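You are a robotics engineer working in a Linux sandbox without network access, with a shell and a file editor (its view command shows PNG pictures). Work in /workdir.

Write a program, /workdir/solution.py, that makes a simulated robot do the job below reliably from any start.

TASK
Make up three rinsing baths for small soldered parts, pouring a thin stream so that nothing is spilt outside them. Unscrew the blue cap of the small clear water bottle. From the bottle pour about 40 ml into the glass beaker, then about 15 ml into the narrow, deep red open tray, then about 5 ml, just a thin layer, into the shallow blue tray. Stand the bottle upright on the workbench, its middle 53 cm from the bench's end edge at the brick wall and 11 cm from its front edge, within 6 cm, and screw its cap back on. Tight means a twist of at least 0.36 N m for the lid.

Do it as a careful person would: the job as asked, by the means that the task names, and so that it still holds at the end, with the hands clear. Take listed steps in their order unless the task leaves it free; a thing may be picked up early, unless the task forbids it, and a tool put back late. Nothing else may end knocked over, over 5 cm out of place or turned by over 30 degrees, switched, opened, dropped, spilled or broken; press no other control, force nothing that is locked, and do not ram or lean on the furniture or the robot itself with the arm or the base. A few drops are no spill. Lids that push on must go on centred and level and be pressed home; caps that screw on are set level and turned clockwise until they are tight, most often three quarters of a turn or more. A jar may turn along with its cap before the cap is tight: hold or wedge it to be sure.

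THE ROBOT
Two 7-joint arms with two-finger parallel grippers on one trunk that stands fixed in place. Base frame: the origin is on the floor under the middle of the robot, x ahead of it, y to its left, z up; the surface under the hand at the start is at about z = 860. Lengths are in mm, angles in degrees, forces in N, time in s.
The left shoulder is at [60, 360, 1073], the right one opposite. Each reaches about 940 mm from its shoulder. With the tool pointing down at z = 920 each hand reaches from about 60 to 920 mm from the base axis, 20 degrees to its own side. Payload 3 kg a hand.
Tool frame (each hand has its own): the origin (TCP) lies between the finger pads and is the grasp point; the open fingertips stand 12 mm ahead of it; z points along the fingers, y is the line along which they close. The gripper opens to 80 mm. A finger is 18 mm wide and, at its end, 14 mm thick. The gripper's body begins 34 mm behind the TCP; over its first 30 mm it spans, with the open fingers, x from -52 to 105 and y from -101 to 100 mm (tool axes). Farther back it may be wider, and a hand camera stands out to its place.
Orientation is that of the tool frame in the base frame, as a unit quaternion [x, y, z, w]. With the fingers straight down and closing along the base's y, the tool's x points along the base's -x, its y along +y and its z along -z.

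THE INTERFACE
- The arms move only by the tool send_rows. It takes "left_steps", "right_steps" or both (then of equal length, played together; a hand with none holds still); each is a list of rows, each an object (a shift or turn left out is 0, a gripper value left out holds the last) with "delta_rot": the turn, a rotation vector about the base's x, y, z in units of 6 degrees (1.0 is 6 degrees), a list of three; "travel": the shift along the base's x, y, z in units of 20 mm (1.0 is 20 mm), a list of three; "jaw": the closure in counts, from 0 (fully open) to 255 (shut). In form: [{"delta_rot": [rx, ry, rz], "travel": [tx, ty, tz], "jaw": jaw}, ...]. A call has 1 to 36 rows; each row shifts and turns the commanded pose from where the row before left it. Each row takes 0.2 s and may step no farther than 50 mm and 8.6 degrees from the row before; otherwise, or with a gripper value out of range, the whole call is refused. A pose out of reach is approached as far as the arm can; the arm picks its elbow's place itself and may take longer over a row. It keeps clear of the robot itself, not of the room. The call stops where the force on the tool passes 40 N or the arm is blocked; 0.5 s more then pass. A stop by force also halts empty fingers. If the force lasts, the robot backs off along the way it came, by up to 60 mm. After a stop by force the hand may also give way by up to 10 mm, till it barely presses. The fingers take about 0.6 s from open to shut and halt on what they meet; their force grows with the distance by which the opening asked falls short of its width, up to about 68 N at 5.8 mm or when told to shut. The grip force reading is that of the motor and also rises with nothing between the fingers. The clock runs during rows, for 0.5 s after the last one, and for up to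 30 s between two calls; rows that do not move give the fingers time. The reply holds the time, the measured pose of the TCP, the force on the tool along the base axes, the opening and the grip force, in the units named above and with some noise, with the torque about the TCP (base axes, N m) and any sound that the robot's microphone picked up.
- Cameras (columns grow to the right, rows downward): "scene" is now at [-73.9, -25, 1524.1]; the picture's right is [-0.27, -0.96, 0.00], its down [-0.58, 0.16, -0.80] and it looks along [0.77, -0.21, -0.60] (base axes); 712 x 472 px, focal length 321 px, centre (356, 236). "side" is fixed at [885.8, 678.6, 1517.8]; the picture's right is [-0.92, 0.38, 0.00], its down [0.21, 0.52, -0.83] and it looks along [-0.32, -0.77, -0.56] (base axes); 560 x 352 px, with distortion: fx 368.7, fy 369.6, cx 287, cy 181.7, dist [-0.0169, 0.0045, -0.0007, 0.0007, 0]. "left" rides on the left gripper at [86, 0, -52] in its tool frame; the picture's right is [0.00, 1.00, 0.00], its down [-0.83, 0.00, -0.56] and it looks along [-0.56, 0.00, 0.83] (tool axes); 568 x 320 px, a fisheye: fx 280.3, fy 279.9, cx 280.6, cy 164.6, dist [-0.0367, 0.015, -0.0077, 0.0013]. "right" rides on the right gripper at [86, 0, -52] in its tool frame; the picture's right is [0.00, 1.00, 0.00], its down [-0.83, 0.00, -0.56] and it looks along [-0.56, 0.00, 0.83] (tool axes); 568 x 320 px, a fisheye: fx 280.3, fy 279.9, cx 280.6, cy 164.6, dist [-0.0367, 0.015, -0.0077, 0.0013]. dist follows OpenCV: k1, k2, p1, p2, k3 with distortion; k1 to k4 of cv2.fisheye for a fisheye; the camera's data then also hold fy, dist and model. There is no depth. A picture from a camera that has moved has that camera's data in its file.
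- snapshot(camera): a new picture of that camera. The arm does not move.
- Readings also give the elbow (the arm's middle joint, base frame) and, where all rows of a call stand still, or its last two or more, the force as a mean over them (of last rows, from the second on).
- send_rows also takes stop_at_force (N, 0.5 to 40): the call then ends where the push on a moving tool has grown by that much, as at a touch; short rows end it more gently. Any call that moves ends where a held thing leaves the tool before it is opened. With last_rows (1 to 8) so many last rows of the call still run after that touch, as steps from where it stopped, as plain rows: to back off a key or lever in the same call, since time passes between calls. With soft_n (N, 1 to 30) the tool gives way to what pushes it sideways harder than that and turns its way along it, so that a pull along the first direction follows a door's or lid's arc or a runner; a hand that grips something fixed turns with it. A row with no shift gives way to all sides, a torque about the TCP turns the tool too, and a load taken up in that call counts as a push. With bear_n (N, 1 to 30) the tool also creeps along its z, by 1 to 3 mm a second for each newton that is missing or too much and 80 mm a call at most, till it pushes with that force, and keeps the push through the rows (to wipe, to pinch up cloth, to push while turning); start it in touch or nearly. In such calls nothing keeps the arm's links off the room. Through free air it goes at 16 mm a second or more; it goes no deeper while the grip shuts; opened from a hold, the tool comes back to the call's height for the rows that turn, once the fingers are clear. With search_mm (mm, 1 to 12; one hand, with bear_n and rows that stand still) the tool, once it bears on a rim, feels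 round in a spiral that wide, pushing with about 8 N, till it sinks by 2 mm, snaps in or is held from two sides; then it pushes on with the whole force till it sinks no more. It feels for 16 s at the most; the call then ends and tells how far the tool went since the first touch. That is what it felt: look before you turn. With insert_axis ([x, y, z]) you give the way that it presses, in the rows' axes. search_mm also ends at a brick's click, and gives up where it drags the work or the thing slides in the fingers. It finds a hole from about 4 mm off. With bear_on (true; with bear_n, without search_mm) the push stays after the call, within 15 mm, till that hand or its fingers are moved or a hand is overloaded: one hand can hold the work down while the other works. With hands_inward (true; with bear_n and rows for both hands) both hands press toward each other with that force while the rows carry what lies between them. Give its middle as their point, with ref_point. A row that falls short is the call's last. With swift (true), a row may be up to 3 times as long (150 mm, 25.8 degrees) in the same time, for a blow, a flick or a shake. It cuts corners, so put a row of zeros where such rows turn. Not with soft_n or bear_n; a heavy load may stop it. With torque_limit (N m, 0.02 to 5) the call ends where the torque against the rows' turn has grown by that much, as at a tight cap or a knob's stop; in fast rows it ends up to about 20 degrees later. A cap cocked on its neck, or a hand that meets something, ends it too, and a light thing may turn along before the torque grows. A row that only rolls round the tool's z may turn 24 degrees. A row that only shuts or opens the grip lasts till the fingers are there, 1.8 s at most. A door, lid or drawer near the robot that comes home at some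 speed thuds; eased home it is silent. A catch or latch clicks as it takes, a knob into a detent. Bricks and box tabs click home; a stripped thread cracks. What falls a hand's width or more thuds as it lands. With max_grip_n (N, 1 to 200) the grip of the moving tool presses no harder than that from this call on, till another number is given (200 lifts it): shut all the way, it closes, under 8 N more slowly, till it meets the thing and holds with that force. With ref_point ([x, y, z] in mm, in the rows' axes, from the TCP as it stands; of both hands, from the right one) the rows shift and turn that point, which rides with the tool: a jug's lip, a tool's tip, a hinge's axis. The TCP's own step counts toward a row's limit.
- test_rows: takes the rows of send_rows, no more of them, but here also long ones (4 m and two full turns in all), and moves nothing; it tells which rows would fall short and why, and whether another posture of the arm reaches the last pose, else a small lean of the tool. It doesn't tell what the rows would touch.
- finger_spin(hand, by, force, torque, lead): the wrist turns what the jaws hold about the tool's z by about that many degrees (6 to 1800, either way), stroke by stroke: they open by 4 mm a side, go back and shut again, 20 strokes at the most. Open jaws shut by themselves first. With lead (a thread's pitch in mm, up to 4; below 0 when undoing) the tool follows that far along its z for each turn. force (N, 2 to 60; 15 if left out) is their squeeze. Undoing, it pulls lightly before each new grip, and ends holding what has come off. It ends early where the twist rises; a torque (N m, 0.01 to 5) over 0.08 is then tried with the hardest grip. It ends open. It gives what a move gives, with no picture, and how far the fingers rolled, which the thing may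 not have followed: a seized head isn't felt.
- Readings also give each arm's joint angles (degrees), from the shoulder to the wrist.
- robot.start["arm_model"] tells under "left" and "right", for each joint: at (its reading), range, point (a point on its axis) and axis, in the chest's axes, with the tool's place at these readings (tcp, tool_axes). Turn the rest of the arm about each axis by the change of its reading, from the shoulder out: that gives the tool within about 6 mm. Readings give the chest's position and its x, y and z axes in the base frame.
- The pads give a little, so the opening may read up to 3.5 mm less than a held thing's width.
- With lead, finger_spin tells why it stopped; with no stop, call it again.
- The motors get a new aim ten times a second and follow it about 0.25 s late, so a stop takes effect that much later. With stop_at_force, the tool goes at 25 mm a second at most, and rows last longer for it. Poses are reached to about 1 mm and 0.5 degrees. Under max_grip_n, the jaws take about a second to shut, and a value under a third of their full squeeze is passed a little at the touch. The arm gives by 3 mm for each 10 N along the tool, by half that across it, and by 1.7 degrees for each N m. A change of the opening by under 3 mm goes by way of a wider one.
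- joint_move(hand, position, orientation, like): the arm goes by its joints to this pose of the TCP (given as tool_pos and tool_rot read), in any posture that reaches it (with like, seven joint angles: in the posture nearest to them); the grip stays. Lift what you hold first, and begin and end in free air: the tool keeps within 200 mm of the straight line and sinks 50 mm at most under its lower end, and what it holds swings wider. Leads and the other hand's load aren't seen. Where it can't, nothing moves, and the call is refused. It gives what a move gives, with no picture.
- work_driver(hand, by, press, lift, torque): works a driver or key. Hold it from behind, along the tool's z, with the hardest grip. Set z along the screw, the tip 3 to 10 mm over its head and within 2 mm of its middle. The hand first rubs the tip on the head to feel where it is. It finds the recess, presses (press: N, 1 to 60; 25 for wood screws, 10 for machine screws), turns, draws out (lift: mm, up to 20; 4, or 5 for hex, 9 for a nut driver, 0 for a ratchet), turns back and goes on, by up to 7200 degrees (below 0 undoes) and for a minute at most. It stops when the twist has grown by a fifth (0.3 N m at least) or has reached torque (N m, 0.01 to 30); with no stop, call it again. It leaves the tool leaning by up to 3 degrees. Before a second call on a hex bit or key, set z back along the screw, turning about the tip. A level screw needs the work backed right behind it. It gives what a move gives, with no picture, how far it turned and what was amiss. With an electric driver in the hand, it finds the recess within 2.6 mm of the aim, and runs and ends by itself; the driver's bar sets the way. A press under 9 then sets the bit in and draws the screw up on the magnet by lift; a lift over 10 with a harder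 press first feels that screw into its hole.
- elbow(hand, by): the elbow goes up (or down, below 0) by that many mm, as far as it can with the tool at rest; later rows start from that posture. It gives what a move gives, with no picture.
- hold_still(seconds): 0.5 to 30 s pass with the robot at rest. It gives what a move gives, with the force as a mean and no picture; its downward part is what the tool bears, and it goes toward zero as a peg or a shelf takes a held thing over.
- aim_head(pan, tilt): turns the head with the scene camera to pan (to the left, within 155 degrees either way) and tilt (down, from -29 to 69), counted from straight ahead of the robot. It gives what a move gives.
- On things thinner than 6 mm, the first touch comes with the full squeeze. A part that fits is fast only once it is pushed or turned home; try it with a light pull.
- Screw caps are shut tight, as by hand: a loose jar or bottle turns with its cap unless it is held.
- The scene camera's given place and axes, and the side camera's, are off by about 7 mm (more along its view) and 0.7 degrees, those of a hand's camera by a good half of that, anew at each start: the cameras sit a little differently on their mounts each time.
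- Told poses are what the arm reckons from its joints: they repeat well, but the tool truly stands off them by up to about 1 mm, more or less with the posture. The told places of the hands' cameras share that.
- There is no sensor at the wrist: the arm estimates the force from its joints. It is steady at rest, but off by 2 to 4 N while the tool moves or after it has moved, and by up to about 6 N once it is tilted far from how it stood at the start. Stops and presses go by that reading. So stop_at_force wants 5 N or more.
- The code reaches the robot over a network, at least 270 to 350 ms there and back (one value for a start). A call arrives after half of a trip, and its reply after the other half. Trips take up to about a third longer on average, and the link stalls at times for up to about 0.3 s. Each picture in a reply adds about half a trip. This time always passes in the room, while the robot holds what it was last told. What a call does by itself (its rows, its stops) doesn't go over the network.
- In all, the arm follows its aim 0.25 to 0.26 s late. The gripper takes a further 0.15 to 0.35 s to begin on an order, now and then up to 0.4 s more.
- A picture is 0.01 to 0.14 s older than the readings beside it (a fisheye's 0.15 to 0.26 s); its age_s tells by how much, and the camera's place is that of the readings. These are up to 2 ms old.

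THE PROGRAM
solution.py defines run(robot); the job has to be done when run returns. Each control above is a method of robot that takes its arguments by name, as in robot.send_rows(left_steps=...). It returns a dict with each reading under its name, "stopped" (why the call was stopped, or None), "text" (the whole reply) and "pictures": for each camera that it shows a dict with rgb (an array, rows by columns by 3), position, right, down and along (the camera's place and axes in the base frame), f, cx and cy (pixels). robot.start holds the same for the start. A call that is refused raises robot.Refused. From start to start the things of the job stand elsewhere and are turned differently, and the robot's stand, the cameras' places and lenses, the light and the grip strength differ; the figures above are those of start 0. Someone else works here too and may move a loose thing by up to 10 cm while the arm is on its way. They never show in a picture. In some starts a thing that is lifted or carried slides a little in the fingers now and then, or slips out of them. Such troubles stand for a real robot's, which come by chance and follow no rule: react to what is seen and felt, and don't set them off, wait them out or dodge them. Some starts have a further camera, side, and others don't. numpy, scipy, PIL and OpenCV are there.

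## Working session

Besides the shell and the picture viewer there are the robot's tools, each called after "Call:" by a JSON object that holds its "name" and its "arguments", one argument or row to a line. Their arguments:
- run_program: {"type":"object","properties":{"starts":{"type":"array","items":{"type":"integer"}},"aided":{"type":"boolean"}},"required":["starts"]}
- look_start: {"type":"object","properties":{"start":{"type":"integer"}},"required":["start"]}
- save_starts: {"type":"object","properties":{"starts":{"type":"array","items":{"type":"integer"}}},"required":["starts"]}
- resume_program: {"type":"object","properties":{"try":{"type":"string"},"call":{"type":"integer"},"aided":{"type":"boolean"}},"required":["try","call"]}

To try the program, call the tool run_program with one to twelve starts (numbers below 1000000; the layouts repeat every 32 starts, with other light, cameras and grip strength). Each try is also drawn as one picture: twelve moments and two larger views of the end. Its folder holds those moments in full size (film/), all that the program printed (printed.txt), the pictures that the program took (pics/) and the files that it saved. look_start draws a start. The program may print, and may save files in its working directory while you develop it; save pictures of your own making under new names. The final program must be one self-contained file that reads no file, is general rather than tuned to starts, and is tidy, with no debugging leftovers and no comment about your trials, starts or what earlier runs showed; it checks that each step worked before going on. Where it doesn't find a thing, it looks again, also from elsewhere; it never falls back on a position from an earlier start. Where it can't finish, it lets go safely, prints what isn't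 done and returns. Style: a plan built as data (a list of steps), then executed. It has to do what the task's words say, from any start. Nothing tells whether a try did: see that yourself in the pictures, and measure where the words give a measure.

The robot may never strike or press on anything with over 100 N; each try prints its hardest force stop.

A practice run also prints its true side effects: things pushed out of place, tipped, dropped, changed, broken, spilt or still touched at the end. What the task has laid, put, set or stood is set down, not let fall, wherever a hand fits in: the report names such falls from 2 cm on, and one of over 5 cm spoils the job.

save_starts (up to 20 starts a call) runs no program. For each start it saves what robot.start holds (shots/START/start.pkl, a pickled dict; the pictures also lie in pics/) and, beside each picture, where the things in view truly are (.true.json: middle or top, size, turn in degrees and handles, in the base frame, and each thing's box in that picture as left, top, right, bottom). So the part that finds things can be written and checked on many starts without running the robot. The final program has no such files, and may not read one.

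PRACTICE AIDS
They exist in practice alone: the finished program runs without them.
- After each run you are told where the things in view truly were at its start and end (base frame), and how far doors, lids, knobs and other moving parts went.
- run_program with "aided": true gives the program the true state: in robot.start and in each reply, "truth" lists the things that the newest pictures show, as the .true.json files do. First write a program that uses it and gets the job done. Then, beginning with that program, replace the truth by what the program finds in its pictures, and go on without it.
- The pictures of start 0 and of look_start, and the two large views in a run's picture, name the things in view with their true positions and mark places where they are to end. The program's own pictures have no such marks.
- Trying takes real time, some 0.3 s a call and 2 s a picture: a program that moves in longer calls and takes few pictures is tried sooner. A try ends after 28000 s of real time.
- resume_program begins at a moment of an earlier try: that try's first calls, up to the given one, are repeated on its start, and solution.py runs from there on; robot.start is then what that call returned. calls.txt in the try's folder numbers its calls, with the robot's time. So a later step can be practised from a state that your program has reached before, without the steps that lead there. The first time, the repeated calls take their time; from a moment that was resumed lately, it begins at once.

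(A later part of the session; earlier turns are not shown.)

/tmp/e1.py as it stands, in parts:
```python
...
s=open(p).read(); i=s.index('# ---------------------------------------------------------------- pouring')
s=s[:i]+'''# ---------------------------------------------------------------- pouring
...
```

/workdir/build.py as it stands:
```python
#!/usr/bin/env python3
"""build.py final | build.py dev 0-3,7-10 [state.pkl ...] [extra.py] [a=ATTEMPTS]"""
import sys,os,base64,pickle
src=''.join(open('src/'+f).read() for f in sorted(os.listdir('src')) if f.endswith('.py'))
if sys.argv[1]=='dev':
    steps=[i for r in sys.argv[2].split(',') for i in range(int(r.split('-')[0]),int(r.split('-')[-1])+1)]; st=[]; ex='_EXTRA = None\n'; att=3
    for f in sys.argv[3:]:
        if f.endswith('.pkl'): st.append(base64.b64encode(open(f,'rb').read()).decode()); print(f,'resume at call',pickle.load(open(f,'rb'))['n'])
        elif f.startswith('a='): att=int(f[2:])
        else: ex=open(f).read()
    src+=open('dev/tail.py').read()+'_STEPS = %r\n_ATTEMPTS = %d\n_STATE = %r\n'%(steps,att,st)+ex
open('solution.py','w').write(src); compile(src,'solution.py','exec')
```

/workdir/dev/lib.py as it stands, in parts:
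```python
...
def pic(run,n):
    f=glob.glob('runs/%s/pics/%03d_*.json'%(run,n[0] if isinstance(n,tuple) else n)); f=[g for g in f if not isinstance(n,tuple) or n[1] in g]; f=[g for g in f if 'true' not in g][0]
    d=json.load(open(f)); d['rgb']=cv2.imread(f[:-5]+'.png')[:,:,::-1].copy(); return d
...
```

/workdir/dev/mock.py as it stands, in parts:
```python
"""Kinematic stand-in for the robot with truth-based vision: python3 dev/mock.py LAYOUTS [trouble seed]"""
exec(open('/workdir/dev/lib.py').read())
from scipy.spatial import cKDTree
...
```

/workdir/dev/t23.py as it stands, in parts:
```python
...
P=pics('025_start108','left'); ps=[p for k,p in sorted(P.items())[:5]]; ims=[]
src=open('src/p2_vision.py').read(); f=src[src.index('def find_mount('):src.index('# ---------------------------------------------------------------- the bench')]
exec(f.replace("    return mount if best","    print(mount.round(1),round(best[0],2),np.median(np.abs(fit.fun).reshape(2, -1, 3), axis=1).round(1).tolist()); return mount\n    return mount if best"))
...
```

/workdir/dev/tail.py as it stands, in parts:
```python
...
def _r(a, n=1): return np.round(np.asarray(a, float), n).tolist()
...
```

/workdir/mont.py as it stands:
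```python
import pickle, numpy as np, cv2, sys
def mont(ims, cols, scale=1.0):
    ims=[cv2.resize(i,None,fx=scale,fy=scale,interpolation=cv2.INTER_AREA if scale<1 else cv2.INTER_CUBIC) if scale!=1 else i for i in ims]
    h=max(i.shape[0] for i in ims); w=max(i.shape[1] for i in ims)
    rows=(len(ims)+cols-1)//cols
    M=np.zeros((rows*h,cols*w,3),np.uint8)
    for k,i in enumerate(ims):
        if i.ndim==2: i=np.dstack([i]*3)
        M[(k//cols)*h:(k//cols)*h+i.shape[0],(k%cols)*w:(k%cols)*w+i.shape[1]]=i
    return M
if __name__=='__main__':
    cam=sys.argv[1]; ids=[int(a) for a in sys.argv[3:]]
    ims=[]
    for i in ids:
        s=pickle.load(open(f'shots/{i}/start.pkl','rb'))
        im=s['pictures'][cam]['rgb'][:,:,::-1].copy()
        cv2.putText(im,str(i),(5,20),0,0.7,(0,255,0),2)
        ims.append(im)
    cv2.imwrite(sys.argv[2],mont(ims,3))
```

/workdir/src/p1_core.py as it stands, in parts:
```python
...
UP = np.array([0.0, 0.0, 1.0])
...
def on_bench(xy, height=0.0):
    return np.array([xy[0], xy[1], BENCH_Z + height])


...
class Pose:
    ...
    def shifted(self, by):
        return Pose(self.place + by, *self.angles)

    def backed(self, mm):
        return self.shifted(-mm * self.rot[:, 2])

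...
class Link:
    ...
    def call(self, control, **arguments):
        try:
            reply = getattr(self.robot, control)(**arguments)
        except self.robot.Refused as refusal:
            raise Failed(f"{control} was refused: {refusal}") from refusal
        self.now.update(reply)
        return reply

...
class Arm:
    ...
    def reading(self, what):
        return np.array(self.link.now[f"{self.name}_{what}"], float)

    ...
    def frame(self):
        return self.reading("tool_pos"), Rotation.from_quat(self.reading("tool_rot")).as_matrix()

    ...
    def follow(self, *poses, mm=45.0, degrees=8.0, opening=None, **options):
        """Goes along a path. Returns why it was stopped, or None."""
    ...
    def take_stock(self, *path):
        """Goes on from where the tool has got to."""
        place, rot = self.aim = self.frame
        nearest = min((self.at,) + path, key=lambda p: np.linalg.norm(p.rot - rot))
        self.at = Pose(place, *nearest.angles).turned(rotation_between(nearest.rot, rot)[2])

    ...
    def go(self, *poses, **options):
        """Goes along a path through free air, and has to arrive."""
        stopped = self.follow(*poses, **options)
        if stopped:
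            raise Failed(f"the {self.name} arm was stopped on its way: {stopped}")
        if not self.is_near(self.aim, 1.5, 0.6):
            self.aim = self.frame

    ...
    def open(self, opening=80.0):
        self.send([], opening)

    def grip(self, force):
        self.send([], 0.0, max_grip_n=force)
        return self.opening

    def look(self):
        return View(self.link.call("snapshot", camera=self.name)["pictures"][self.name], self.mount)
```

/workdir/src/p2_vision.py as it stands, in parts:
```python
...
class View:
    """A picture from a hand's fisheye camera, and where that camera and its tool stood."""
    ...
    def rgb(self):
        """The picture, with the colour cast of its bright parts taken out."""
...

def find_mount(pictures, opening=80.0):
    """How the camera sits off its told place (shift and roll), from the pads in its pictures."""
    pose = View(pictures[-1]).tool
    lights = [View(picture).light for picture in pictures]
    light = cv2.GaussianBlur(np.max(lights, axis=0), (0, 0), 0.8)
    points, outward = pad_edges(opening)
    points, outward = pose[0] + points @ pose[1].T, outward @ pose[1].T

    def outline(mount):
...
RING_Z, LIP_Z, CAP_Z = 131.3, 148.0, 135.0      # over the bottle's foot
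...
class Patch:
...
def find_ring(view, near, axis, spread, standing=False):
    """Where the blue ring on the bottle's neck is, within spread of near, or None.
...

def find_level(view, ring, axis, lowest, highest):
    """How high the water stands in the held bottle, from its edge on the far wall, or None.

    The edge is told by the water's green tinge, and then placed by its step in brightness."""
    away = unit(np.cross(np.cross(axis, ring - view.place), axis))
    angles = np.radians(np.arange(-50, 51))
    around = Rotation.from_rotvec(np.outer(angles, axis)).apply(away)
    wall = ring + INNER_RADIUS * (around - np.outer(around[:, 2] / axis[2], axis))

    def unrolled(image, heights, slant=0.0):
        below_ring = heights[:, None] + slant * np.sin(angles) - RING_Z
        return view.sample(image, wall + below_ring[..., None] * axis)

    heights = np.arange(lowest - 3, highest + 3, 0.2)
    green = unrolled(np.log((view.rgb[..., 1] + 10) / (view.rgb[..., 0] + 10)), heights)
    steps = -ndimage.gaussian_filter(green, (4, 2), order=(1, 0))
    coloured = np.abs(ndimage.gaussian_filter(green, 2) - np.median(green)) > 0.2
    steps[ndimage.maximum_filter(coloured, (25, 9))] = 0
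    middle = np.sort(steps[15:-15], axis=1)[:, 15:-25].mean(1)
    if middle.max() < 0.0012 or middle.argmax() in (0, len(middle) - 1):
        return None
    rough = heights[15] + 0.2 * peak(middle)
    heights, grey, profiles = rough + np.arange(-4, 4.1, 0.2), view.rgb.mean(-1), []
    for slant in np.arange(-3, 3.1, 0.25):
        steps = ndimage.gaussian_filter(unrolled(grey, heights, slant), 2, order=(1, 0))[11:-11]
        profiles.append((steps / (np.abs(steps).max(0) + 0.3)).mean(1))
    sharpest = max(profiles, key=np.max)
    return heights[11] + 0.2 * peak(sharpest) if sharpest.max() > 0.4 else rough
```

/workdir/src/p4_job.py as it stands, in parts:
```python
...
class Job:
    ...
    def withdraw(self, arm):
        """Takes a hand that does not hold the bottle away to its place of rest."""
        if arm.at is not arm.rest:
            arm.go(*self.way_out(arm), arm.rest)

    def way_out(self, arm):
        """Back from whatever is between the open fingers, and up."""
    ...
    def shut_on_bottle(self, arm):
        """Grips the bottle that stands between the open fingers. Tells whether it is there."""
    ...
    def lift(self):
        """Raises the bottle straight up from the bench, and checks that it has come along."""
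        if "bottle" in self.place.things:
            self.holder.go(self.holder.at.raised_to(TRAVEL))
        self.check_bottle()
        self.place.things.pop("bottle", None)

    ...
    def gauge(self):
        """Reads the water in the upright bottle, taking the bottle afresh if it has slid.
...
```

```bash
cd /workdir; python3 - <<'EOF'
import cv2,numpy as np
r='runs/028_start33/'
a=[cv2.imread(r+'pics/%s.png'%n) for n in ('352_right','367_right','374_right','380_right')]
cv2.imwrite('v/a.png',np.vstack([np.hstack(a[:2]),np.hstack(a[2:])]))
EOF
awk '$1>=290 && $1<=305' runs/028_start33/log.txt | grep -v "find_thing.*None" | cut -c1-200
```

```text
 290  614.9 l 1  [429.4, 460.3, 1229.6] F [0.5, -0.2, 2.5] M [-0.1, 0.2, -0.05] w 64.2 0.2 J [92.0, -85.0, -41.0, 119.0, -56.0, 128.0, -45.0]  
 291  616.3 r 1  [730.4, 33.5, 923.9] F [-0.5, -2.2, -1.5] M [-0.73, -0.23, 0.0] w 62.1 0.0 J [41.0, 44.0, -4.0, 97.0, -132.0, 59.0, -25.0]  
 292  618.0 r 1  [730.4, 33.5, 923.9] F [-1.1, -2.5, -1.8] M [-0.72, -0.31, 0.05] w 80.0 0.1 J [41.0, 44.0, -4.0, 97.0, -132.0, 59.0, -25.0]  
 293  620.8 r 10  [635.5, 34.8, 1074.9] F [-1.1, -1.2, -0.9] M [-0.64, -0.24, 0.2] w 80.0 0.0 J [46.0, 17.0, -3.0, 117.0, -125.0, 58.0, -35.0]  
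 294  625.2 r 18  [429.3, -459.0, 1230.4] F [1.1, 0.6, 2.3] M [-0.07, 0.42, -0.19] w 80.0 0.1 J [29.0, -39.0, -31.0, 125.0, -19.0, 89.0, -86.0]  
 294  625.2 STEP 7 stand the bottle at its place
 295  630.4 r 18  [636.5, 34.8, 1075.4] F [-1.5, -1.1, -0.8] M [-0.58, -0.2, 0.16] w 80.0 0.1 J [45.0, 17.0, -2.0, 117.0, -126.0, 58.0, -35.0]  
 296  630.4 snapshot right 
 296  630.4   find_thing ('beaker', ([766.8, -138.5], 0, 2.6))
 296  630.4   find_thing ('red tray', ([844.2, 396.5], -22, 5.0))
 296  630.4   find_thing ('bottle', ([733.2, 33.2], 2, 1.1))
 296  630.4   find_thing ('cap', ([713.4, 303.9], -3, 2.6))
 297  633.1 r 5  [638.4, 34.5, 965.5] F [-2.6, -1.5, 2.5] M [-0.66, 0.15, 0.33] w 80.0 0.1 J [46.0, 29.0, -2.0, 116.0, -129.0, 65.0, -26.0]  
 298  633.1 snapshot right 
 298  633.1   find_thing ('beaker', ([766.8, -138.5], 0, 4.8))
 298  633.1   find_thing ('red tray', ([844.7, 397.6], -22, 6.6))
 298  633.1   find_thing ('blue tray', ([758.1, 121.2], 79, 2.0))
 298  633.1   find_thing ('bottle', ([732.9, 33.4], 0, 1.7))
 298  633.1   find_thing ('cap', ([713.3, 304.0], 1, 2.7))
 299  637.0 r 7  [721.1, 34.5, 922.6] F [-1.1, -2.2, 0.6] M [-0.59, -0.2, 0.19] w 80.0 0.0 J [41.0, 43.0, -4.0, 99.0, -133.0, 60.0, -25.0]  
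 300  637.0 snapshot right 
 300  637.0   find_ring ([731.3, 33.1, 991.6], [68.31, 0.68, 9.56])
 301  638.6 r 1  [728.5, 32.9, 922.6] F [-1.5, -1.3, -1.6] M [-0.63, -0.31, 0.14] w 80.0 0.0 J [41.0, 43.0, -4.0, 98.0, -133.0, 59.0, -25.0]  
 302  639.7 r 1  [730.5, 33.2, 923.9] F [-2.0, -0.9, -0.5] M [-0.59, -0.29, 0.18] w 80.0 0.1 J [41.0, 43.0, -4.0, 97.0, -133.0, 59.0, -26.0]  
 303  640.7 r 1  [731.3, 33.5, 922.8] F [-1.2, -0.1, -0.4] M [-0.56, -0.2, 0.01] w 80.0 0.0 J [41.0, 44.0, -4.0, 97.0, -133.0, 59.0, -26.0]  
 304  642.7 r 1 {'max_grip_n': 50.0} [731.3, 33.6, 922.8] F [0.3, 0.0, -2.0] M [-0.52, -0.36, -0.01] w 54.1 44.8 J [41.0, 44.0, -4.0, 97.0, -133.0, 59.0, -26.0]  
 305  642.7 snapshot right 
 305  642.7   find_ring ([731.5, 32.8, 991.5], [68.01, -0.03, -0.4])
 305  642.7   shows_cap False
 305  642.7 STEP 8 set the cap on the bottle
```

View /workdir/v/a.png

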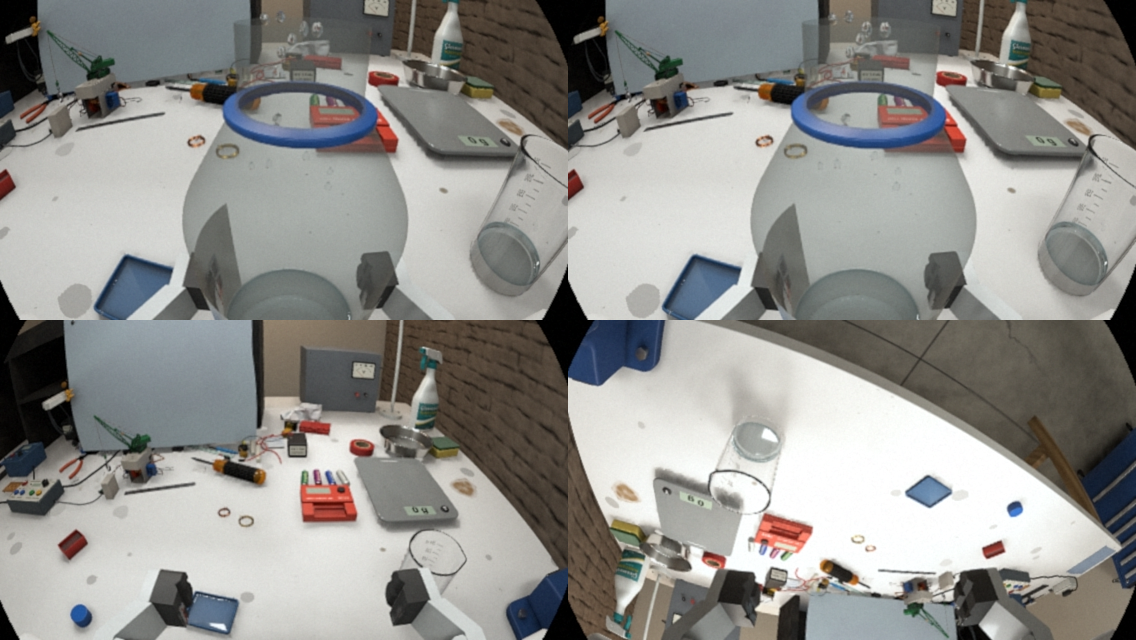

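```bash
cd /workdir; cat > dev/joints.py <<'EOF'
import sys,re,ast,numpy as np
for run in sys.argv[1:]:
    J={'l':[],'r':[]}; G={'l':[],'r':[]}; last=None; R={'l':[],'r':[]}
    for l in open('runs/%s/log.txt'%run):
        m=re.match(r' *(\d+) +\S+ ([lr]) .*?(\[[-\d., ]+\]) F .* J (\[.*?\])',l)
        if m:
            q=ast.literal_eval(m.group(4)); J[m.group(2)].append(q); last=(m.group(2),q); p=ast.literal_eval(m.group(3))
            if abs(p[0]-430)<3 and abs(p[2]-1230)<3: R[m.group(2)].append('%d/%d/%d'%tuple(q[:3]))
        if ' gauge ' in l: G[last[0]].append('%d/%d/%d'%tuple(last[1][:3]))
    for h in 'lr':
        a=np.array(J[h]); print(run[4:],h,'min',a.min(0).astype(int).tolist(),'max',a.max(0).astype(int).tolist(),'\n     gauge',' '.join(G[h]),'\n     rest',' '.join(R[h]))
EOF
python3 dev/joints.py 028_start57 028_start48 028_start55 028_start33 025_start96 025_start101
```

```text
start57 l min [3, -36, -25, 65, -141, 39, -116] max [35, 40, 21, 150, 7, 88, 71] 
     gauge 14/0/8 21/0/0 
     rest 6/-33/-16 12/-34/-20 19/-36/-25 19/-35/-25
start57 r min [7, -48, -137, 79, -135, -30, -172] max [117, 99, 16, 154, 87, 97, 30] 
     gauge 34/-8/0 40/-8/-6 48/-8/-14 56/-8/-22 56/-8/-22 80/-11/-45 117/99/-97 
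     rest 47/-48/-41 97/51/-137
start48 l min [7, -46, -48, 88, -137, 8, -188] max [58, 32, 13, 157, 25, 93, 73] 
     gauge 21/-9/-2 27/-9/-8 39/-9/-20 45/-10/-25 
     rest 18/-35/-24 24/-37/-28 43/-46/-39 43/-45/-39
start48 r min [1, -36, -25, 99, -140, 56, -92] max [34, 36, 23, 158, 8, 105, 34] 
     gauge 22/-18/13 22/-18/12 23/-18/12 
     rest 19/-36/-25 16/-35/-23
start55 l min [-24, -39, -32, 59, -140, 21, -146] max [40, 48, 30, 144, 21, 90, 66] 
     gauge 11/-4/14 24/-3/1 23/-3/2 33/-3/-8 
     rest 4/-33/-14 6/-33/-16 27/-38/-30 30/-39/-32
start55 r min [-15, -56, -50, 63, -136, 19, -152] max [81, 62, 29, 142, 12, 101, 37] 
     gauge 36/-2/-7 49/-2/-21 79/-3/-50 
     rest 59/-56/-44 59/-56/-45
start33 l min [-36, -85, -132, 65, -142, 18, -188] max [164, 48, 32, 153, 6, 129, 99] 
     gauge 10/-1/18 23/-1/6 30/-1/0 43/-1/-14 58/-1/-29 78/-2/-49 
     rest 3/-33/-14 3/-33/-14 3/-33/-14 6/-33/-16 60/-57/-45 91/-84/-41 91/-84/-41 91/-84/-41 91/-84/-41 92/-85/-41 92/-85/-41 91/-85/-41 92/-85/-41 91/-84/-41 89/-82/-42 89/-82/-42 89/-82/-42 89/-82/-42 89/-82/-42 89/-82/-42 89/-82/-42 89/-82/-42 89/-82/-42
start33 r min [11, -40, -33, 87, -145, 33, -141] max [49, 44, 13, 143, 1, 90, 33] 
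     gauge 22/-3/3 28/-3/-3 36/-3/-12 
     rest 14/-34/-21 32/-40/-33 30/-39/-32 30/-39/-32 29/-39/-31 29/-39/-31 28/-38/-30 27/-38/-30 27/-38/-30 27/-38/-30 27/-38/-30 27/-38/-30 27/-38/-30 27/-38/-30 27/-38/-30 27/-38/-30 27/-38/-30 28/-38/-30
start96 l min [-4, -43, -152, 61, -161, -33, -170] max [163, 99, 22, 160, 48, 89, 73] 
     gauge 12/1/11 137/-2/-114 100/99/-97 99/78/-82 100/99/-98 
     rest 6/-33/-16 11/-34/-19 14/-34/-22 122/38/-150 122/38/-150 122/38/-150
start96 r min [-6, -34, -19, 94, -149, 57, -98] max [27, 43, 34, 145, 1, 87, 42] 
     gauge 7/-5/19 9/-5/17 13/-4/13 
     rest 4/-33/-14 11/-34/-19 11/-34/-19 11/-34/-19 10/-34/-19
start101 l min [9, -39, -149, 79, -138, -30, -171] max [163, 99, 13, 158, 79, 95, 74] 
     gauge 25/-7/-1 107/91/-92 106/80/-84 
     rest 15/-35/-22 25/-37/-29 25/-37/-28 25/-37/-28 101/48/-139 122/38/-149
start101 r min [-7, -50, -117, 50, -163, -33, -171] max [148, 81, 51, 157, 10, 97, 28] 
     gauge 23/-16/15 22/-16/15 24/-16/14 40/-15/-2 65/-17/-27 148/38/-112 
     rest 51/-50/-42 50/-49/-42
```

```bash
cd /workdir; cat > dev/x5.py <<'EOF'
def _EXTRA(job):
    r,l=job.right,job.left; job.holder=None
    def shot(*c):
        for k in c: job.link.call('snapshot',camera=k)
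    def J(a,tag): print(tag,a.name,_r(a.reading('joint angles'),0),_r(a.frame[0]),'t',job.link.now['time_s'],a.reading('wrist_force'))
    r.go(*job.way_out(r),mm=30); J(r,'backed'); shot('right','scene')
    job.withdraw(r); J(r,'rest'); shot('scene')
    l.take_stock(); J(l,'before')
    place,rot=l.frame
    rep=job.link.call('elbow',hand='left',by=300); J(l,'elbow'); print(rep['text'][:300])
    rep=job.link.call('joint_move',hand='left',position=place.tolist(),orientation=Rotation.from_matrix(rot).as_quat().tolist(),like=[3,-33,-14,125,-10,90,-90]); J(l,'joint_move'); print(rep['text'][:400])
    shot('scene')
EOF
python3 build.py dev 8 runs/028_start33/state8.pkl dev/x5.py
```

```text
runs/028_start33/state8.pkl resume at call 305
```

Call:
{"name": "resume_program", "arguments": {
  "try": "028_start33",
  "call": 322
}}

```text
start 33: the program ran to its end; ended at 692 s after 8 calls; force stops 0; side effects: spilled 9 ml or g; something was spilt; picture: runs/029_start33/film.png
truly, at the start (base frame, mm): water bottle middle [752.0, -8.0, 934.0], turned -142.0 degrees; lab beaker middle [765.0, -139.0, 907.0], turned 60.0 degrees; small red tray middle [839.0, 395.0, 870.0], turned -115.0 degrees; blue load tray middle [754.0, 121.0, 864.0], turned 80.0 degrees; workbench right end top [830.0, -170.0, 860.0], turned -90.0 degrees; lid middle [752.0, -8.0, 1003.0], turned -142.0 degrees; vice jaw middle [594.0, -370.0, 930.0], slid to 0.0 (shut 0.0, open 80.0); vice screw bar middle [520.0, -370.0, 906.0], turned to 0.0 degrees (shut 0.0, open 200.0)
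truly, at the end (base frame, mm): water bottle middle [465.0, -150.0, 74.0], turned -114.0 degrees; lab beaker middle [765.0, -139.0, 907.0], turned 60.0 degrees; small red tray middle [839.0, 395.0, 870.0], turned -115.0 degrees; blue load tray middle [754.0, 121.0, 864.0], turned 80.0 degrees; workbench right end top [830.0, -170.0, 860.0], turned -90.0 degrees; vice screw bar middle [520.0, -370.0, 906.0], turned to 0.0 degrees (shut 0.0, open 200.0); vice jaw middle [594.0, -370.0, 930.0], slid to 0.0 (shut 0.0, open 80.0)
truly, parts that move: vice jaw slides from 0 (shut) to 80 (open) mm: 0 at the start, 0 to 0 on the way, 0 at the end; vice screw bar turns from 0 (shut) to 200 (open) degrees: 0 at the start, 0 to 0 on the way, 0 at the end; crane boom turns from 0 (shut) to 360 (open) degrees: -0 at the start, -0 to -0 on the way, -0 at the end; hook down button slides from 0 (shut) to 3 (open) mm: -0 at the start, -0 to -0 on the way, -0 at the end; hook up button slides from 0 (shut) to 3 (open) mm: -0 at the start, -0 to -0 on the way, -0 at the end; speed dial turns from -60 (shut) to 60 (open) degrees: -0 at the start, -0 to -0 on the way, -0 at the end; swing right button slides from 0 (shut) to 3 (open) mm: -0 at the start, -0 to -0 on the way, -0 at the end
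backed right [45.0, 17.0, -2.0, 117.0, -126.0, 58.0, -36.0] [636.0, 34.6, 1074.2] t 681.6 [-1.   0.3 -2.8]
rest right [28.0, -39.0, -31.0, 125.0, -19.0, 89.0, -86.0] [429.9, -459.6, 1229.9] t 686.9 [ 0.1 -0.8  1.8]
before left [91.0, -85.0, -41.0, 119.0, -56.0, 127.0, -45.0] [429.8, 460.1, 1229.6] t 686.9 [-0.1  1.7  1.2]
elbow left [10.0, -34.0, -18.0, 126.0, -10.0, 86.0, -95.0] [429.5, 459.7, 1230.0] t 690.1 [ 0.6  0.  -0.4]
time_s: 690.1
left_tool_pos: [429.5, 459.7, 1230.0]
left_tool_rot: [0.708, 0.706, 0.0, 0.002]
left_wrist_force: [0.6, 0.0, -0.4]
left_moment: [0.05, 0.04, 0.06]
left_grip_width: 64.4
left_grasp_force: 0.0
left_joint angles: [9.6, -33.7, -18.3, 125.9, -9.8, 86.3, -95.3]
left_elbow: [-44.0, 404.0, 137
joint_move left [6.0, -33.0, -16.0, 126.0, -8.0, 86.0, -97.0] [430.4, 460.1, 1229.4] t 691.3 [ 0.9 -1.2  0.5]
time_s: 691.3
left_tool_pos: [430.4, 460.1, 1229.4]
left_tool_rot: [0.708, 0.706, 0.0, 0.001]
left_wrist_force: [0.9, -1.2, 0.5]
left_moment: [0.07, -0.05, -0.01]
left_grip_width: 64.4
left_grasp_force: 0.0
left_joint angles: [6.3, -33.0, -15.9, 126.0, -8.4, 85.9, -96.7]
left_elbow: [-41.9, 393.9, 1380.8]
right_tool_pos: [430.0, -460.0, 1229.9]
right_tool_rot: [0.707, -0.707, 0.004, 0.001]
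right_w
```

```bash
cd /workdir; ls runs/029_start33/pics | grep png | tail -5; python3 - <<'EOF'
import cv2,numpy as np,glob
f=sorted(glob.glob('runs/029_start33/pics/*.png'))[-4:]
a=[cv2.imread(x) for x in f]; print(f,[x.shape for x in a])
im=np.zeros((800,1424,3),np.uint8)
im[:a[0].shape[0],:a[0].shape[1]]=a[0]; im[328:328+472,:712]=a[1]; im[328:328+472,712:]=a[2]
cv2.imwrite('v/a.png',im)
EOF
```

```text
373_right.png
374_scene.png
376_scene.png
379_scene.png
['runs/029_start33/pics/373_right.png', 'runs/029_start33/pics/374_scene.png', 'runs/029_start33/pics/376_scene.png', 'runs/029_start33/pics/379_scene.png'] [(320, 568, 3), (472, 712, 3), (472, 712, 3), (472, 712, 3)]
```

View /workdir/v/a.png

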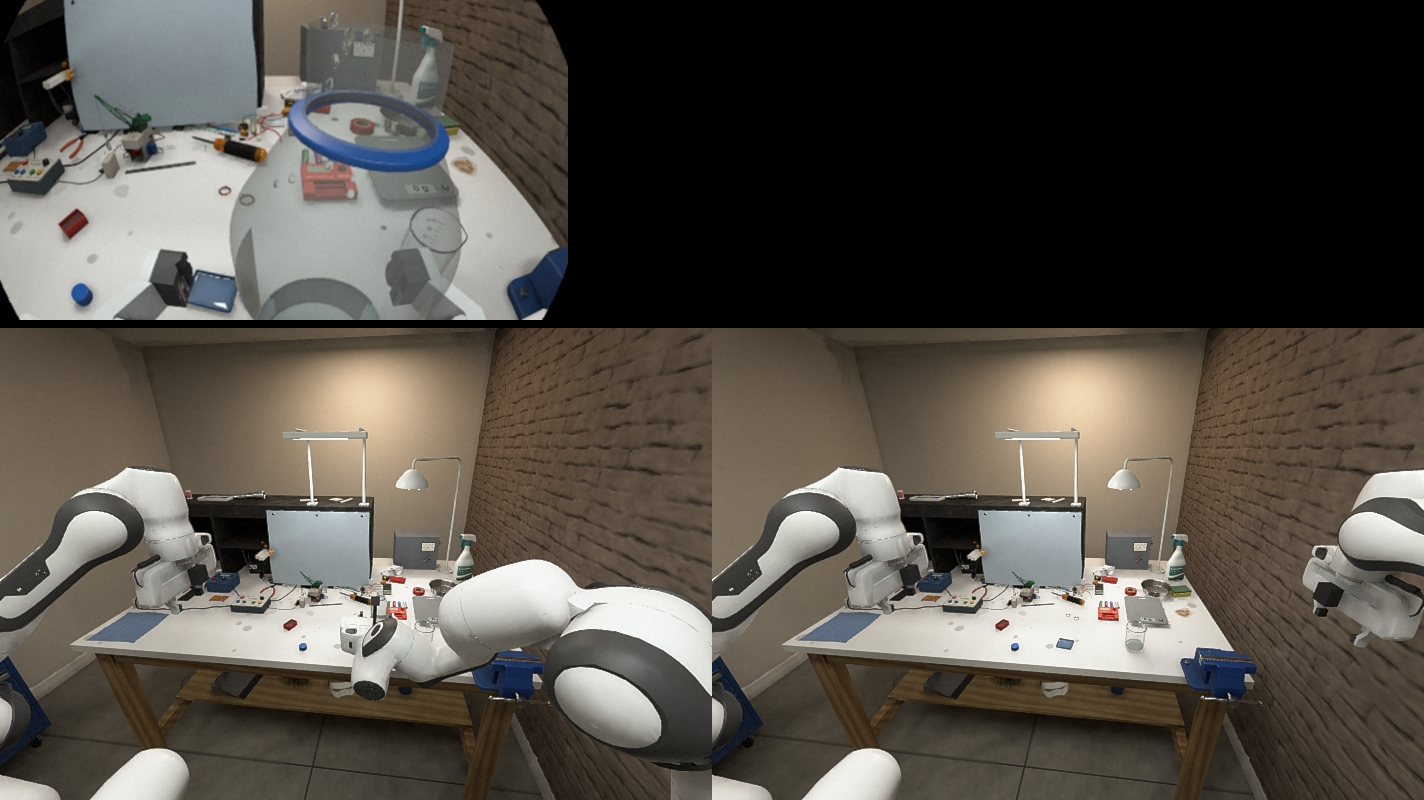

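```bash
cd /workdir; cat > dev/x6.py <<'EOF'
def _EXTRA(job):
    r,l=job.right,job.left
    def ring(tag):
        v=r.look(); place,rot=v.tool
        g=find_ring(v,on_bench(place,RING_Z),UP,20)
        print(tag,_r(place),'w',r.opening,'ring',g if g is None else (_r(g),_r((g-place)@rot)),'F',r.reading('wrist_force'))
    at=r.at
    ring('open')
    r.go(at.shifted(-6*UP),mm=3); ring('down')
    r.go(at.shifted(-6*UP).backed(10),mm=5); ring('down back')
    r.go(at,mm=5); ring('home')
    r.grip(5); ring('soft grip')
    r.open(); ring('open again')
    r.go(at.backed(10),mm=5); ring('back')
EOF
python3 build.py dev 8 runs/028_start33/state8.pkl dev/x6.py
```

```text
runs/028_start33/state8.pkl resume at call 305
```

Call:
{"name": "resume_program", "arguments": {
  "try": "028_start33",
  "call": 322
}}

```text
start 33: the program ran to its end; ended at 700 s after 13 calls; force stops 0; side effects: none; picture: runs/030_start33/film.png
truly, at the start (base frame, mm): water bottle middle [752.0, -8.0, 934.0], turned -142.0 degrees; lab beaker middle [765.0, -139.0, 907.0], turned 60.0 degrees; small red tray middle [839.0, 395.0, 870.0], turned -115.0 degrees; blue load tray middle [754.0, 121.0, 864.0], turned 80.0 degrees; workbench right end top [830.0, -170.0, 860.0], turned -90.0 degrees; lid middle [752.0, -8.0, 1003.0], turned -142.0 degrees; vice jaw middle [594.0, -370.0, 930.0], slid to 0.0 (shut 0.0, open 80.0); vice screw bar middle [520.0, -370.0, 906.0], turned to 0.0 degrees (shut 0.0, open 200.0)
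truly, at the end (base frame, mm): water bottle middle [728.0, 33.0, 934.0], turned -130.0 degrees; lab beaker middle [765.0, -139.0, 907.0], turned 60.0 degrees; small red tray middle [839.0, 395.0, 870.0], turned -115.0 degrees; blue load tray middle [754.0, 121.0, 864.0], turned 80.0 degrees; workbench right end top [830.0, -170.0, 860.0], turned -90.0 degrees; brass wire coil middle [930.0, 94.0, 862.0], turned 130.0 degrees; copper wire coil middle [953.0, 132.0, 862.0], turned 90.0 degrees; cell tester middle [965.0, -45.0, 871.0], turned -90.0 degrees; lid middle [712.0, 303.0, 868.0], turned -180.0 degrees; AA cell middle [1046.0, -12.0, 867.0], turned -6.0 degrees; AA cell middle [1050.0, -38.0, 867.0], turned -1.0 degrees; AA cell middle [1046.0, -64.0, 867.0], turned 4.0 degrees; AA cell middle [1050.0, -90.0, 867.0], turned 9.0 degrees; big flat screwdriver middle [1080.0, 152.0, 875.0], turned 63.0 degrees; parts scale tare button middle [929.0, -265.0, 879.0], slid to -0.0 (shut 0.0, open 2.0); parts scale middle [1015.0, -210.0, 869.0], turned -90.0 degrees
truly, parts that move: vice jaw slides from 0 (shut) to 80 (open) mm: 0 at the start, 0 to 0 on the way, 0 at the end; vice screw bar turns from 0 (shut) to 200 (open) degrees: 0 at the start, 0 to 0 on the way, 0 at the end; parts scale tare button slides from 0 (shut) to 2 (open) mm: -0 at the start, -0 to -0 on the way, -0 at the end; test button slides from 0 (shut) to 3 (open) mm: -0 at the start, -0 to -0 on the way, -0 at the end
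open [732.1, 33.0, 923.2] w 80.0 ring None F [-1.6 -2.1 -1.8]
down [732.6, 33.3, 923.2] w 80.0 ring ([728.6, 21.0, 991.0], [67.8, 12.4, -3.7]) F [-2.5 -2.4  9. ]
down back [721.5, 32.6, 912.0] w 80.0 ring ([735.0, 20.3, 989.5], [77.6, 12.2, 13.5]) F [-0.9 -1.4  2.4]
home [732.1, 32.3, 922.1] w 80.0 ring ([728.6, 21.5, 991.3], [69.2, 10.8, -3.3]) F [-1.5  0.1 -0.9]
soft grip [732.1, 32.1, 922.0] w 54.5 ring ([729.1, 32.1, 991.2], [69.1, -0.0, -2.8]) F [-2.7 -0.7  0.8]
open again [732.1, 32.1, 922.0] w 79.8 ring ([729.1, 32.0, 991.2], [69.1, 0.0, -2.9]) F [-2.8  0.   0.4]
back [722.1, 32.2, 922.7] w 79.8 ring ([728.7, 32.0, 991.1], [68.4, 0.0, 6.8]) F [-1.4 -1.4  1.2]
```

```bash
cd /workdir; cat > dev/x6.py <<'EOF'
def _EXTRA(job):
    r,l=job.right,job.left
    def ring(tag):
        v=r.look(); place,rot=v.tool
        g=find_ring(v,on_bench(place,RING_Z),UP,18,standing=True)
        print(tag,_r(place),'w',r.opening,'ring',g if g is None else (_r(g),_r((g-place)@rot)),'F',r.reading('wrist_force'))
        return g is not None and abs(((g-place)@rot)[1])<4
    def J(a,tag): print(tag,a.name,_r(a.reading('joint angles'),0),_r(a.frame[0]),'t',job.link.now['time_s'],a.reading('elbow'))
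    at=r.at
    ring('open')
    r.grip(5); r.open()
    if not ring('soft grip, open'):
        r.grip(5); print(r.follow(at.shifted(-10*UP),mm=2),r.frame[0],r.reading('wrist_force')); r.open()
        if not ring('soft grip, down, open'): return
    r.go(at,mm=5); job.shut_on_bottle(r); job.lift(); J(r,'lifted')
    job.link.call('elbow',hand='right',by=300); J(r,'elbow')
    job.gauge(); J(r,'gauge')
    job.link.call('elbow',hand='right',by=300); J(r,'elbow')
    for d in (50,-50):
        q=r.reading('joint angles')+(d,0,-d,0,0,0,0); place,rot=r.aim
        job.link.call('joint_move',hand='right',position=place.tolist(),orientation=Rotation.from_matrix(rot).as_quat().tolist(),like=q.tolist()); J(r,'joint_move %d'%d)
        job.link.call('elbow',hand='right',by=300); J(r,'elbow')
        job.gauge(); J(r,'gauge')
EOF
python3 build.py dev 8 runs/028_start33/state8.pkl dev/x6.py
```

```text
runs/028_start33/state8.pkl resume at call 305
```

Call:
{"name": "resume_program", "arguments": {
  "try": "028_start33",
  "call": 322
}}

```text
start 33: the program crashed; ended at 746 s after 45 calls; force stops 0; side effects: water bottle is still touched; picture: runs/031_start33/film.png
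truly, at the start (base frame, mm): water bottle middle [752.0, -8.0, 934.0], turned -142.0 degrees; lab beaker middle [765.0, -139.0, 907.0], turned 60.0 degrees; small red tray middle [839.0, 395.0, 870.0], turned -115.0 degrees; blue load tray middle [754.0, 121.0, 864.0], turned 80.0 degrees; workbench right end top [830.0, -170.0, 860.0], turned -90.0 degrees; lid middle [752.0, -8.0, 1003.0], turned -142.0 degrees; vice jaw middle [594.0, -370.0, 930.0], slid to 0.0 (shut 0.0, open 80.0); vice screw bar middle [520.0, -370.0, 906.0], turned to 0.0 degrees (shut 0.0, open 200.0)
truly, at the end (base frame, mm): water bottle middle [692.0, -267.0, 1086.0], turned -147.0 degrees; lab beaker middle [765.0, -139.0, 907.0], turned 60.0 degrees; small red tray middle [839.0, 395.0, 870.0], turned -115.0 degrees; blue load tray middle [754.0, 121.0, 864.0], turned 80.0 degrees; workbench right end top [830.0, -170.0, 860.0], turned -90.0 degrees; vice jaw middle [594.0, -370.0, 930.0], slid to 0.0 (shut 0.0, open 80.0); vice screw bar middle [520.0, -370.0, 906.0], turned to 0.0 degrees (shut 0.0, open 200.0); parts scale middle [1015.0, -210.0, 869.0], turned -90.0 degrees; test button middle [985.0, -72.0, 884.0], slid to -0.0 (shut 0.0, open 3.0); cell tester middle [965.0, -45.0, 871.0], turned -90.0 degrees
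truly, parts that move: vice jaw slides from 0 (shut) to 80 (open) mm: 0 at the start, 0 to 0 on the way, 0 at the end; vice screw bar turns from 0 (shut) to 200 (open) degrees: 0 at the start, 0 to 0 on the way, 0 at the end; parts scale tare button slides from 0 (shut) to 2 (open) mm: -0 at the start, -0 to -0 on the way, -0 at the end; test button slides from 0 (shut) to 3 (open) mm: -0 at the start, -0 to -0 on the way, -0 at the end
open [732.1, 33.0, 923.2] w 80.0 ring ([728.1, 20.8, 991.3], [68.1, 12.2, -3.8]) F [-1.6 -2.1 -1.8]
soft grip, open [732.2, 32.8, 923.2] w 79.6 ring ([727.8, 28.8, 991.3], [68.1, 4.0, -4.2]) F [-1.9 -0.3 -1.4]
lifted right [40.0, 28.0, -4.0, 99.0, -128.0, 50.0, -37.0] [731.1, 33.9, 1075.2] t 690.3 [ 232.9 -222.  1313.1]
elbow right [40.0, 28.0, -4.0, 99.0, -128.0, 50.0, -37.0] [730.9, 33.8, 1074.7] t 691.4 [ 234. -222. 1313.]
337|725   regrip ()
Traceback (most recent call last):
  File "solution.py", line 1729, in run
    if _EXTRA: return _EXTRA(job)
                      ~~~~~~^^^^^
  File "solution.py", line 1760, in _EXTRA
    job.gauge(); J(r,'gauge')
    ~~~~~~~~~^^
  File "solution.py", line 1679, in g
    r = f(*a, **k); (_say if loud else _log)('  ' + name, show(r, *a)); return r
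  File "solution.py", line 1456, in gauge
    raise Failed("the water's level cannot be read")
<run_path>.Failed: the water's level cannot be read
```

```bash
cd /workdir; grep -v find_thing runs/031_start33/log.txt | sed -E 's/ F \[.*w / w /' | cut -c1-150 | tail -62; python3 - <<'EOF'
import cv2,numpy as np,glob
f=sorted(glob.glob('runs/031_start33/pics/*.png'))
f=[f[3]]+f[-5:]; print(f)
a=[cv2.imread(x) for x in f]
cv2.imwrite('v/a.png',np.vstack([np.hstack(a[i:i+2]) for i in (0,2,4)]))
EOF
```

```text
 308  683.6 r 1  [731.3, 33.2, 923.0] w 79.6 0.1 J [41.0, 44.0, -4.0, 97.0, -133.0, 59.0, -26.0]  
 309  683.6 snapshot right 
 309  683.6   find_ring ([727.8, 28.8, 991.3], [68.07, 3.98, -4.23])
 310  685.2 r 1  [731.2, 33.3, 923.0] w 79.6 0.0 J [41.0, 44.0, -4.0, 97.0, -133.0, 59.0, -26.0]  
 311  687.8 r 1 {'max_grip_n': 50.0} [731.3, 33.1, 923.0] w 55.0 45.3 J [41.0, 44.0, -4.0, 97.0, -133.0, 59.0, -26.0]  
 312  687.8 snapshot right 
 312  687.8   find_ring ([728.4, 32.8, 991.0], [67.81, -0.19, -3.76])
 312  687.8   shows_cap False
 313  690.3 r 6  [731.1, 33.9, 1075.2] w 55.0 45.5 J [40.0, 28.0, -4.0, 99.0, -128.0, 50.0, -37.0]  
 314  691.4 elbow  
 315  694.1 r 9  [610.9, -226.5, 1074.3] w 55.0 45.1 J [35.0, -3.0, -10.0, 144.0, -131.0, 62.0, -29.0]  
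 316  695.7 hold_still  
 317  695.7 snapshot right 
 317  695.7   find_ring ([608.0, -225.8, 1143.1], [67.96, -0.16, -4.02])
 317  695.7   find_level None
 318  698.5 r 7  [611.5, -25.9, 1074.8] w 54.7 44.6 J [41.0, 8.0, -1.0, 129.0, -131.0, 58.0, -30.0]  
 319  700.0 hold_still  
 320  700.0 snapshot right 
 320  700.0   find_ring ([609.4, -26.8, 1143.0], [67.97, -0.15, -2.87])
 321  702.5 r 5  [711.5, 33.8, 1074.8] w 54.7 44.4 J [41.0, 25.0, -4.0, 104.0, -129.0, 51.0, -36.0]  
 322  702.5 snapshot right 
 322  702.5   find_ring ([709.4, 33.6, 1143.0], [67.89, -0.15, -2.75])
 323  705.3 r 7  [711.6, 34.0, 933.4] w 54.7 44.6 J [42.0, 40.0, -3.0, 102.0, -134.0, 60.0, -25.0]  
 324  707.5 r 9 {'stop_at_force': 6.0} [711.8, 34.1, 923.1] w lies on the row's line, as far along as the tool got 
 325  708.9 r 1  [711.7, 34.1, 923.1] w 61.9 0.1 J [42.0, 41.0, -3.0, 101.0, -134.0, 60.0, -25.0]  
 326  710.3 r 1  [711.8, 34.1, 923.1] w 79.8 0.0 J [42.0, 41.0, -3.0, 101.0, -134.0, 60.0, -25.0]  
 327  713.1 r 10  [616.1, 33.7, 1074.7] w 79.8 0.1 J [46.0, 14.0, -1.0, 120.0, -126.0, 59.0, -35.0]  
 328  714.2 r 1  [613.8, 33.3, 1074.7] w 79.8 0.0 J [46.0, 14.0, -1.0, 121.0, -126.0, 60.0, -35.0]  
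 329  714.2 snapshot right 
 330  716.9 r 5  [615.6, 33.4, 965.4] w 79.8 0.1 J [46.0, 27.0, -1.0, 120.0, -130.0, 67.0, -25.0]  
 331  716.9 snapshot right 
 332  720.0 r 7  [698.7, 33.1, 922.2] w 79.8 0.1 J [42.0, 40.0, -3.0, 104.0, -134.0, 62.0, -24.0]  
 333  720.0 snapshot right 
 333  720.0   find_ring ([709.2, 33.1, 991.8], [68.69, -0.66, 9.76])
 334  721.6 r 1  [707.0, 33.5, 923.7] w 79.8 0.0 J [41.0, 41.0, -3.0, 102.0, -134.0, 61.0, -24.0]  
 335  722.6 r 1  [708.5, 33.6, 923.0] w 79.8 0.2 J [41.0, 41.0, -3.0, 102.0, -134.0, 61.0, -24.0]  
 336  725.9 r 1 {'max_grip_n': 50.0} [708.6, 33.4, 923.1] w 54.7 40.0 J [41.0, 41.0, -3.0, 102.0, -134.0, 61.0, -25.0]  
 337  725.9 snapshot right 
 337  725.9   find_ring ([710.0, 33.0, 991.6], [67.77, 0.2, 0.72])
 337  725.9   shows_cap False
 337  725.9   regrip ()
 338  728.5 r 6  [708.7, 32.6, 1074.6] w 54.7 39.9 J [40.0, 25.0, -3.0, 104.0, -129.0, 51.0, -36.0]  
 339  731.2 r 9  [612.0, -227.3, 1075.0] w 54.7 40.3 J [34.0, -3.0, -10.0, 143.0, -131.0, 62.0, -29.0]  
 340  732.7 hold_still  
 341  732.7 snapshot right 
 341  732.7   find_ring ([613.1, -227.7, 1143.1], [67.68, 0.28, 0.83])
 341  732.7   find_level None
 342  735.4 r 7  [611.1, -26.7, 1074.6] w 54.7 40.0 J [40.0, 8.0, -1.0, 129.0, -132.0, 58.0, -31.0]  
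 343  736.9 hold_still  
 344  736.9 snapshot right 
 344  736.9   find_ring ([612.1, -27.2, 1142.8], [67.92, 0.21, 0.43])
 344  736.9   find_level None
 345  739.6 r 7  [651.0, -227.0, 1074.9] w 54.7 40.0 J [31.0, 2.0, -8.0, 136.0, -131.0, 60.0, -30.0]  
 346  741.2 hold_still  
 347  741.2 snapshot right 
 347  741.2   find_ring ([652.0, -227.6, 1143.3], [67.84, 0.21, 0.54])
 347  741.2   find_level None
 348  743.4 r 4  [691.5, -267.4, 1074.7] w 54.7 39.6 J [28.0, 7.0, -11.0, 130.0, -131.0, 58.0, -30.0]  
 349  744.9 hold_still  
 350  744.9 snapshot right 
 350  744.9   find_ring ([692.4, -267.9, 1143.0], [67.87, 0.21, 0.5])
 350  744.9   find_level None
['runs/031_start33/pics/384_right.png', 'runs/031_start33/pics/405_right.png', 'runs/031_start33/pics/409_right.png', 'runs/031_start33/pics/412_right.png', 'runs/031_start33/pics/415_right.png', 'runs/031_start33/pics/418_right.png']
```

View /workdir/v/a.png

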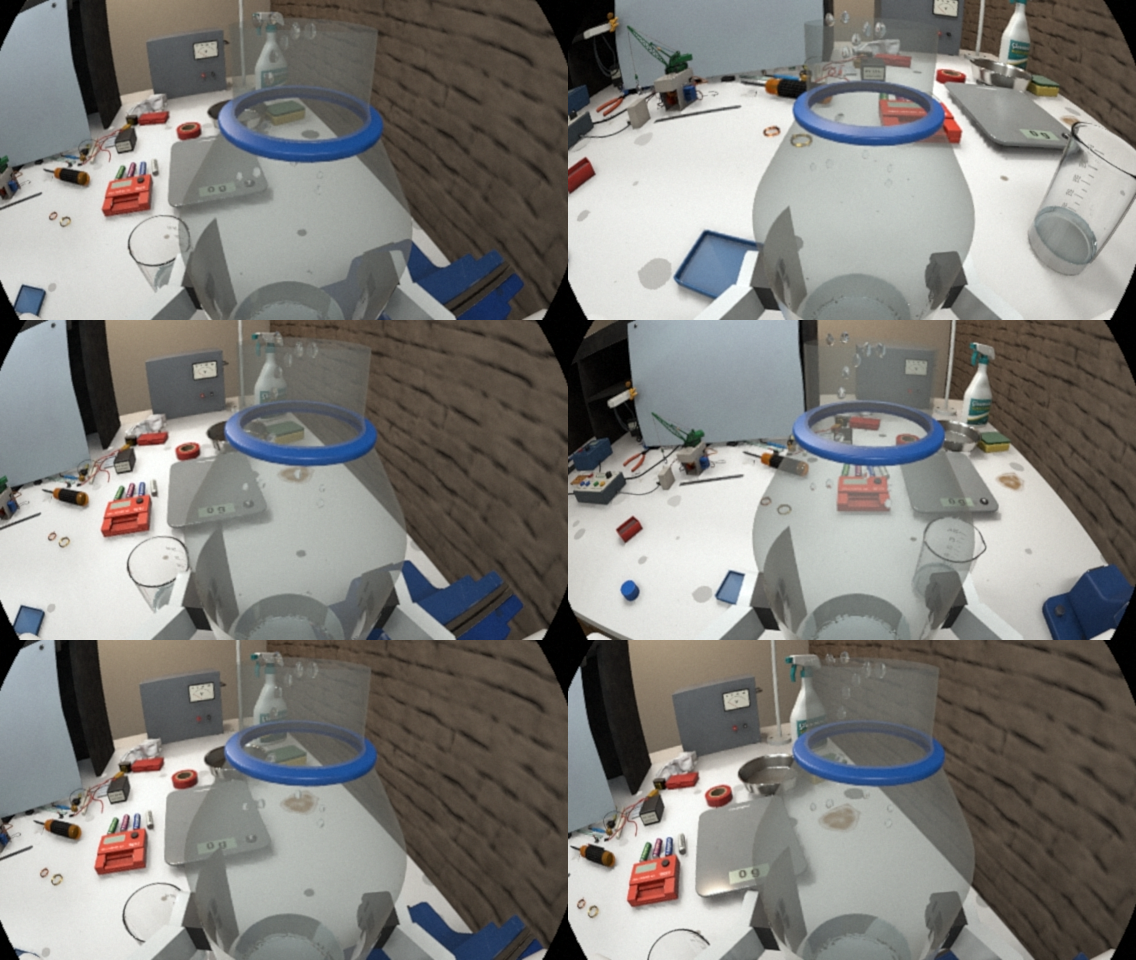

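```bash
cd /workdir; grep find_mount runs/028_start33/log.txt; cat > dev/t25.py <<'EOF'
exec(open('/workdir/dev/lib.py').read())
import ast
src=open('src/p2_vision.py').read(); f=src[src.index('def find_level('):]
f=f.replace("    if middle.max() <","    global DBG; DBG=(green,steps,heights,middle,unrolled(view.rgb[...,1],heights)); print(' max %.4f at %.1f'%(middle.max(),heights[15+middle.argmax()]),end=' ')\n    if middle.max() <")
exec(f)
M=[ast.literal_eval(l.split('find_mount')[1].strip()) for l in open('runs/028_start33/log.txt') if 'find_mount' in l][1]
ims=[]
for n in (384,409,412,415,418):
    v=View(pic('031_start33',n),M); place,rot=v.tool; r=find_ring(v,place+rot@(68,0,0),rot[:,0],6)
    print(n,find_level(v,r,rot[:,0],37.5,48.3)); find_level(v,r,rot[:,0],30,48.3); print()
    g,s,h,m,gr=DBG
    N=lambda a,lo,hi: np.clip((a-lo)/(hi-lo)*255,0,255).astype(np.uint8)[::-1]
    ims.append(np.vstack([N(g,np.median(g)-0.1,np.median(g)+0.1),N(s,-0.004,0.004),N(gr,60,220)]))
cv2.imwrite('v/a.png',cv2.resize(np.hstack(ims),None,fx=2.4,fy=2))
EOF
python3 dev/t25.py
```

```text
   4    5.5   find_mount [0.6, 1.2, 4.6, -0.1]
   9   15.2   find_mount [-3.7, -3.0, 1.2, 0.1]
 max 0.0002 at 37.5 384 None
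 max 0.0008 at 35.2 
 max 0.0003 at 37.5 409 None
 max 0.0009 at 34.8 
 max 0.0002 at 37.5 412 None
 max 0.0010 at 35.0 
 max 0.0001 at 37.5 415 None
 max 0.0011 at 34.8 
 max 0.0003 at 37.5 418 None
 max 0.0012 at 34.8 
```

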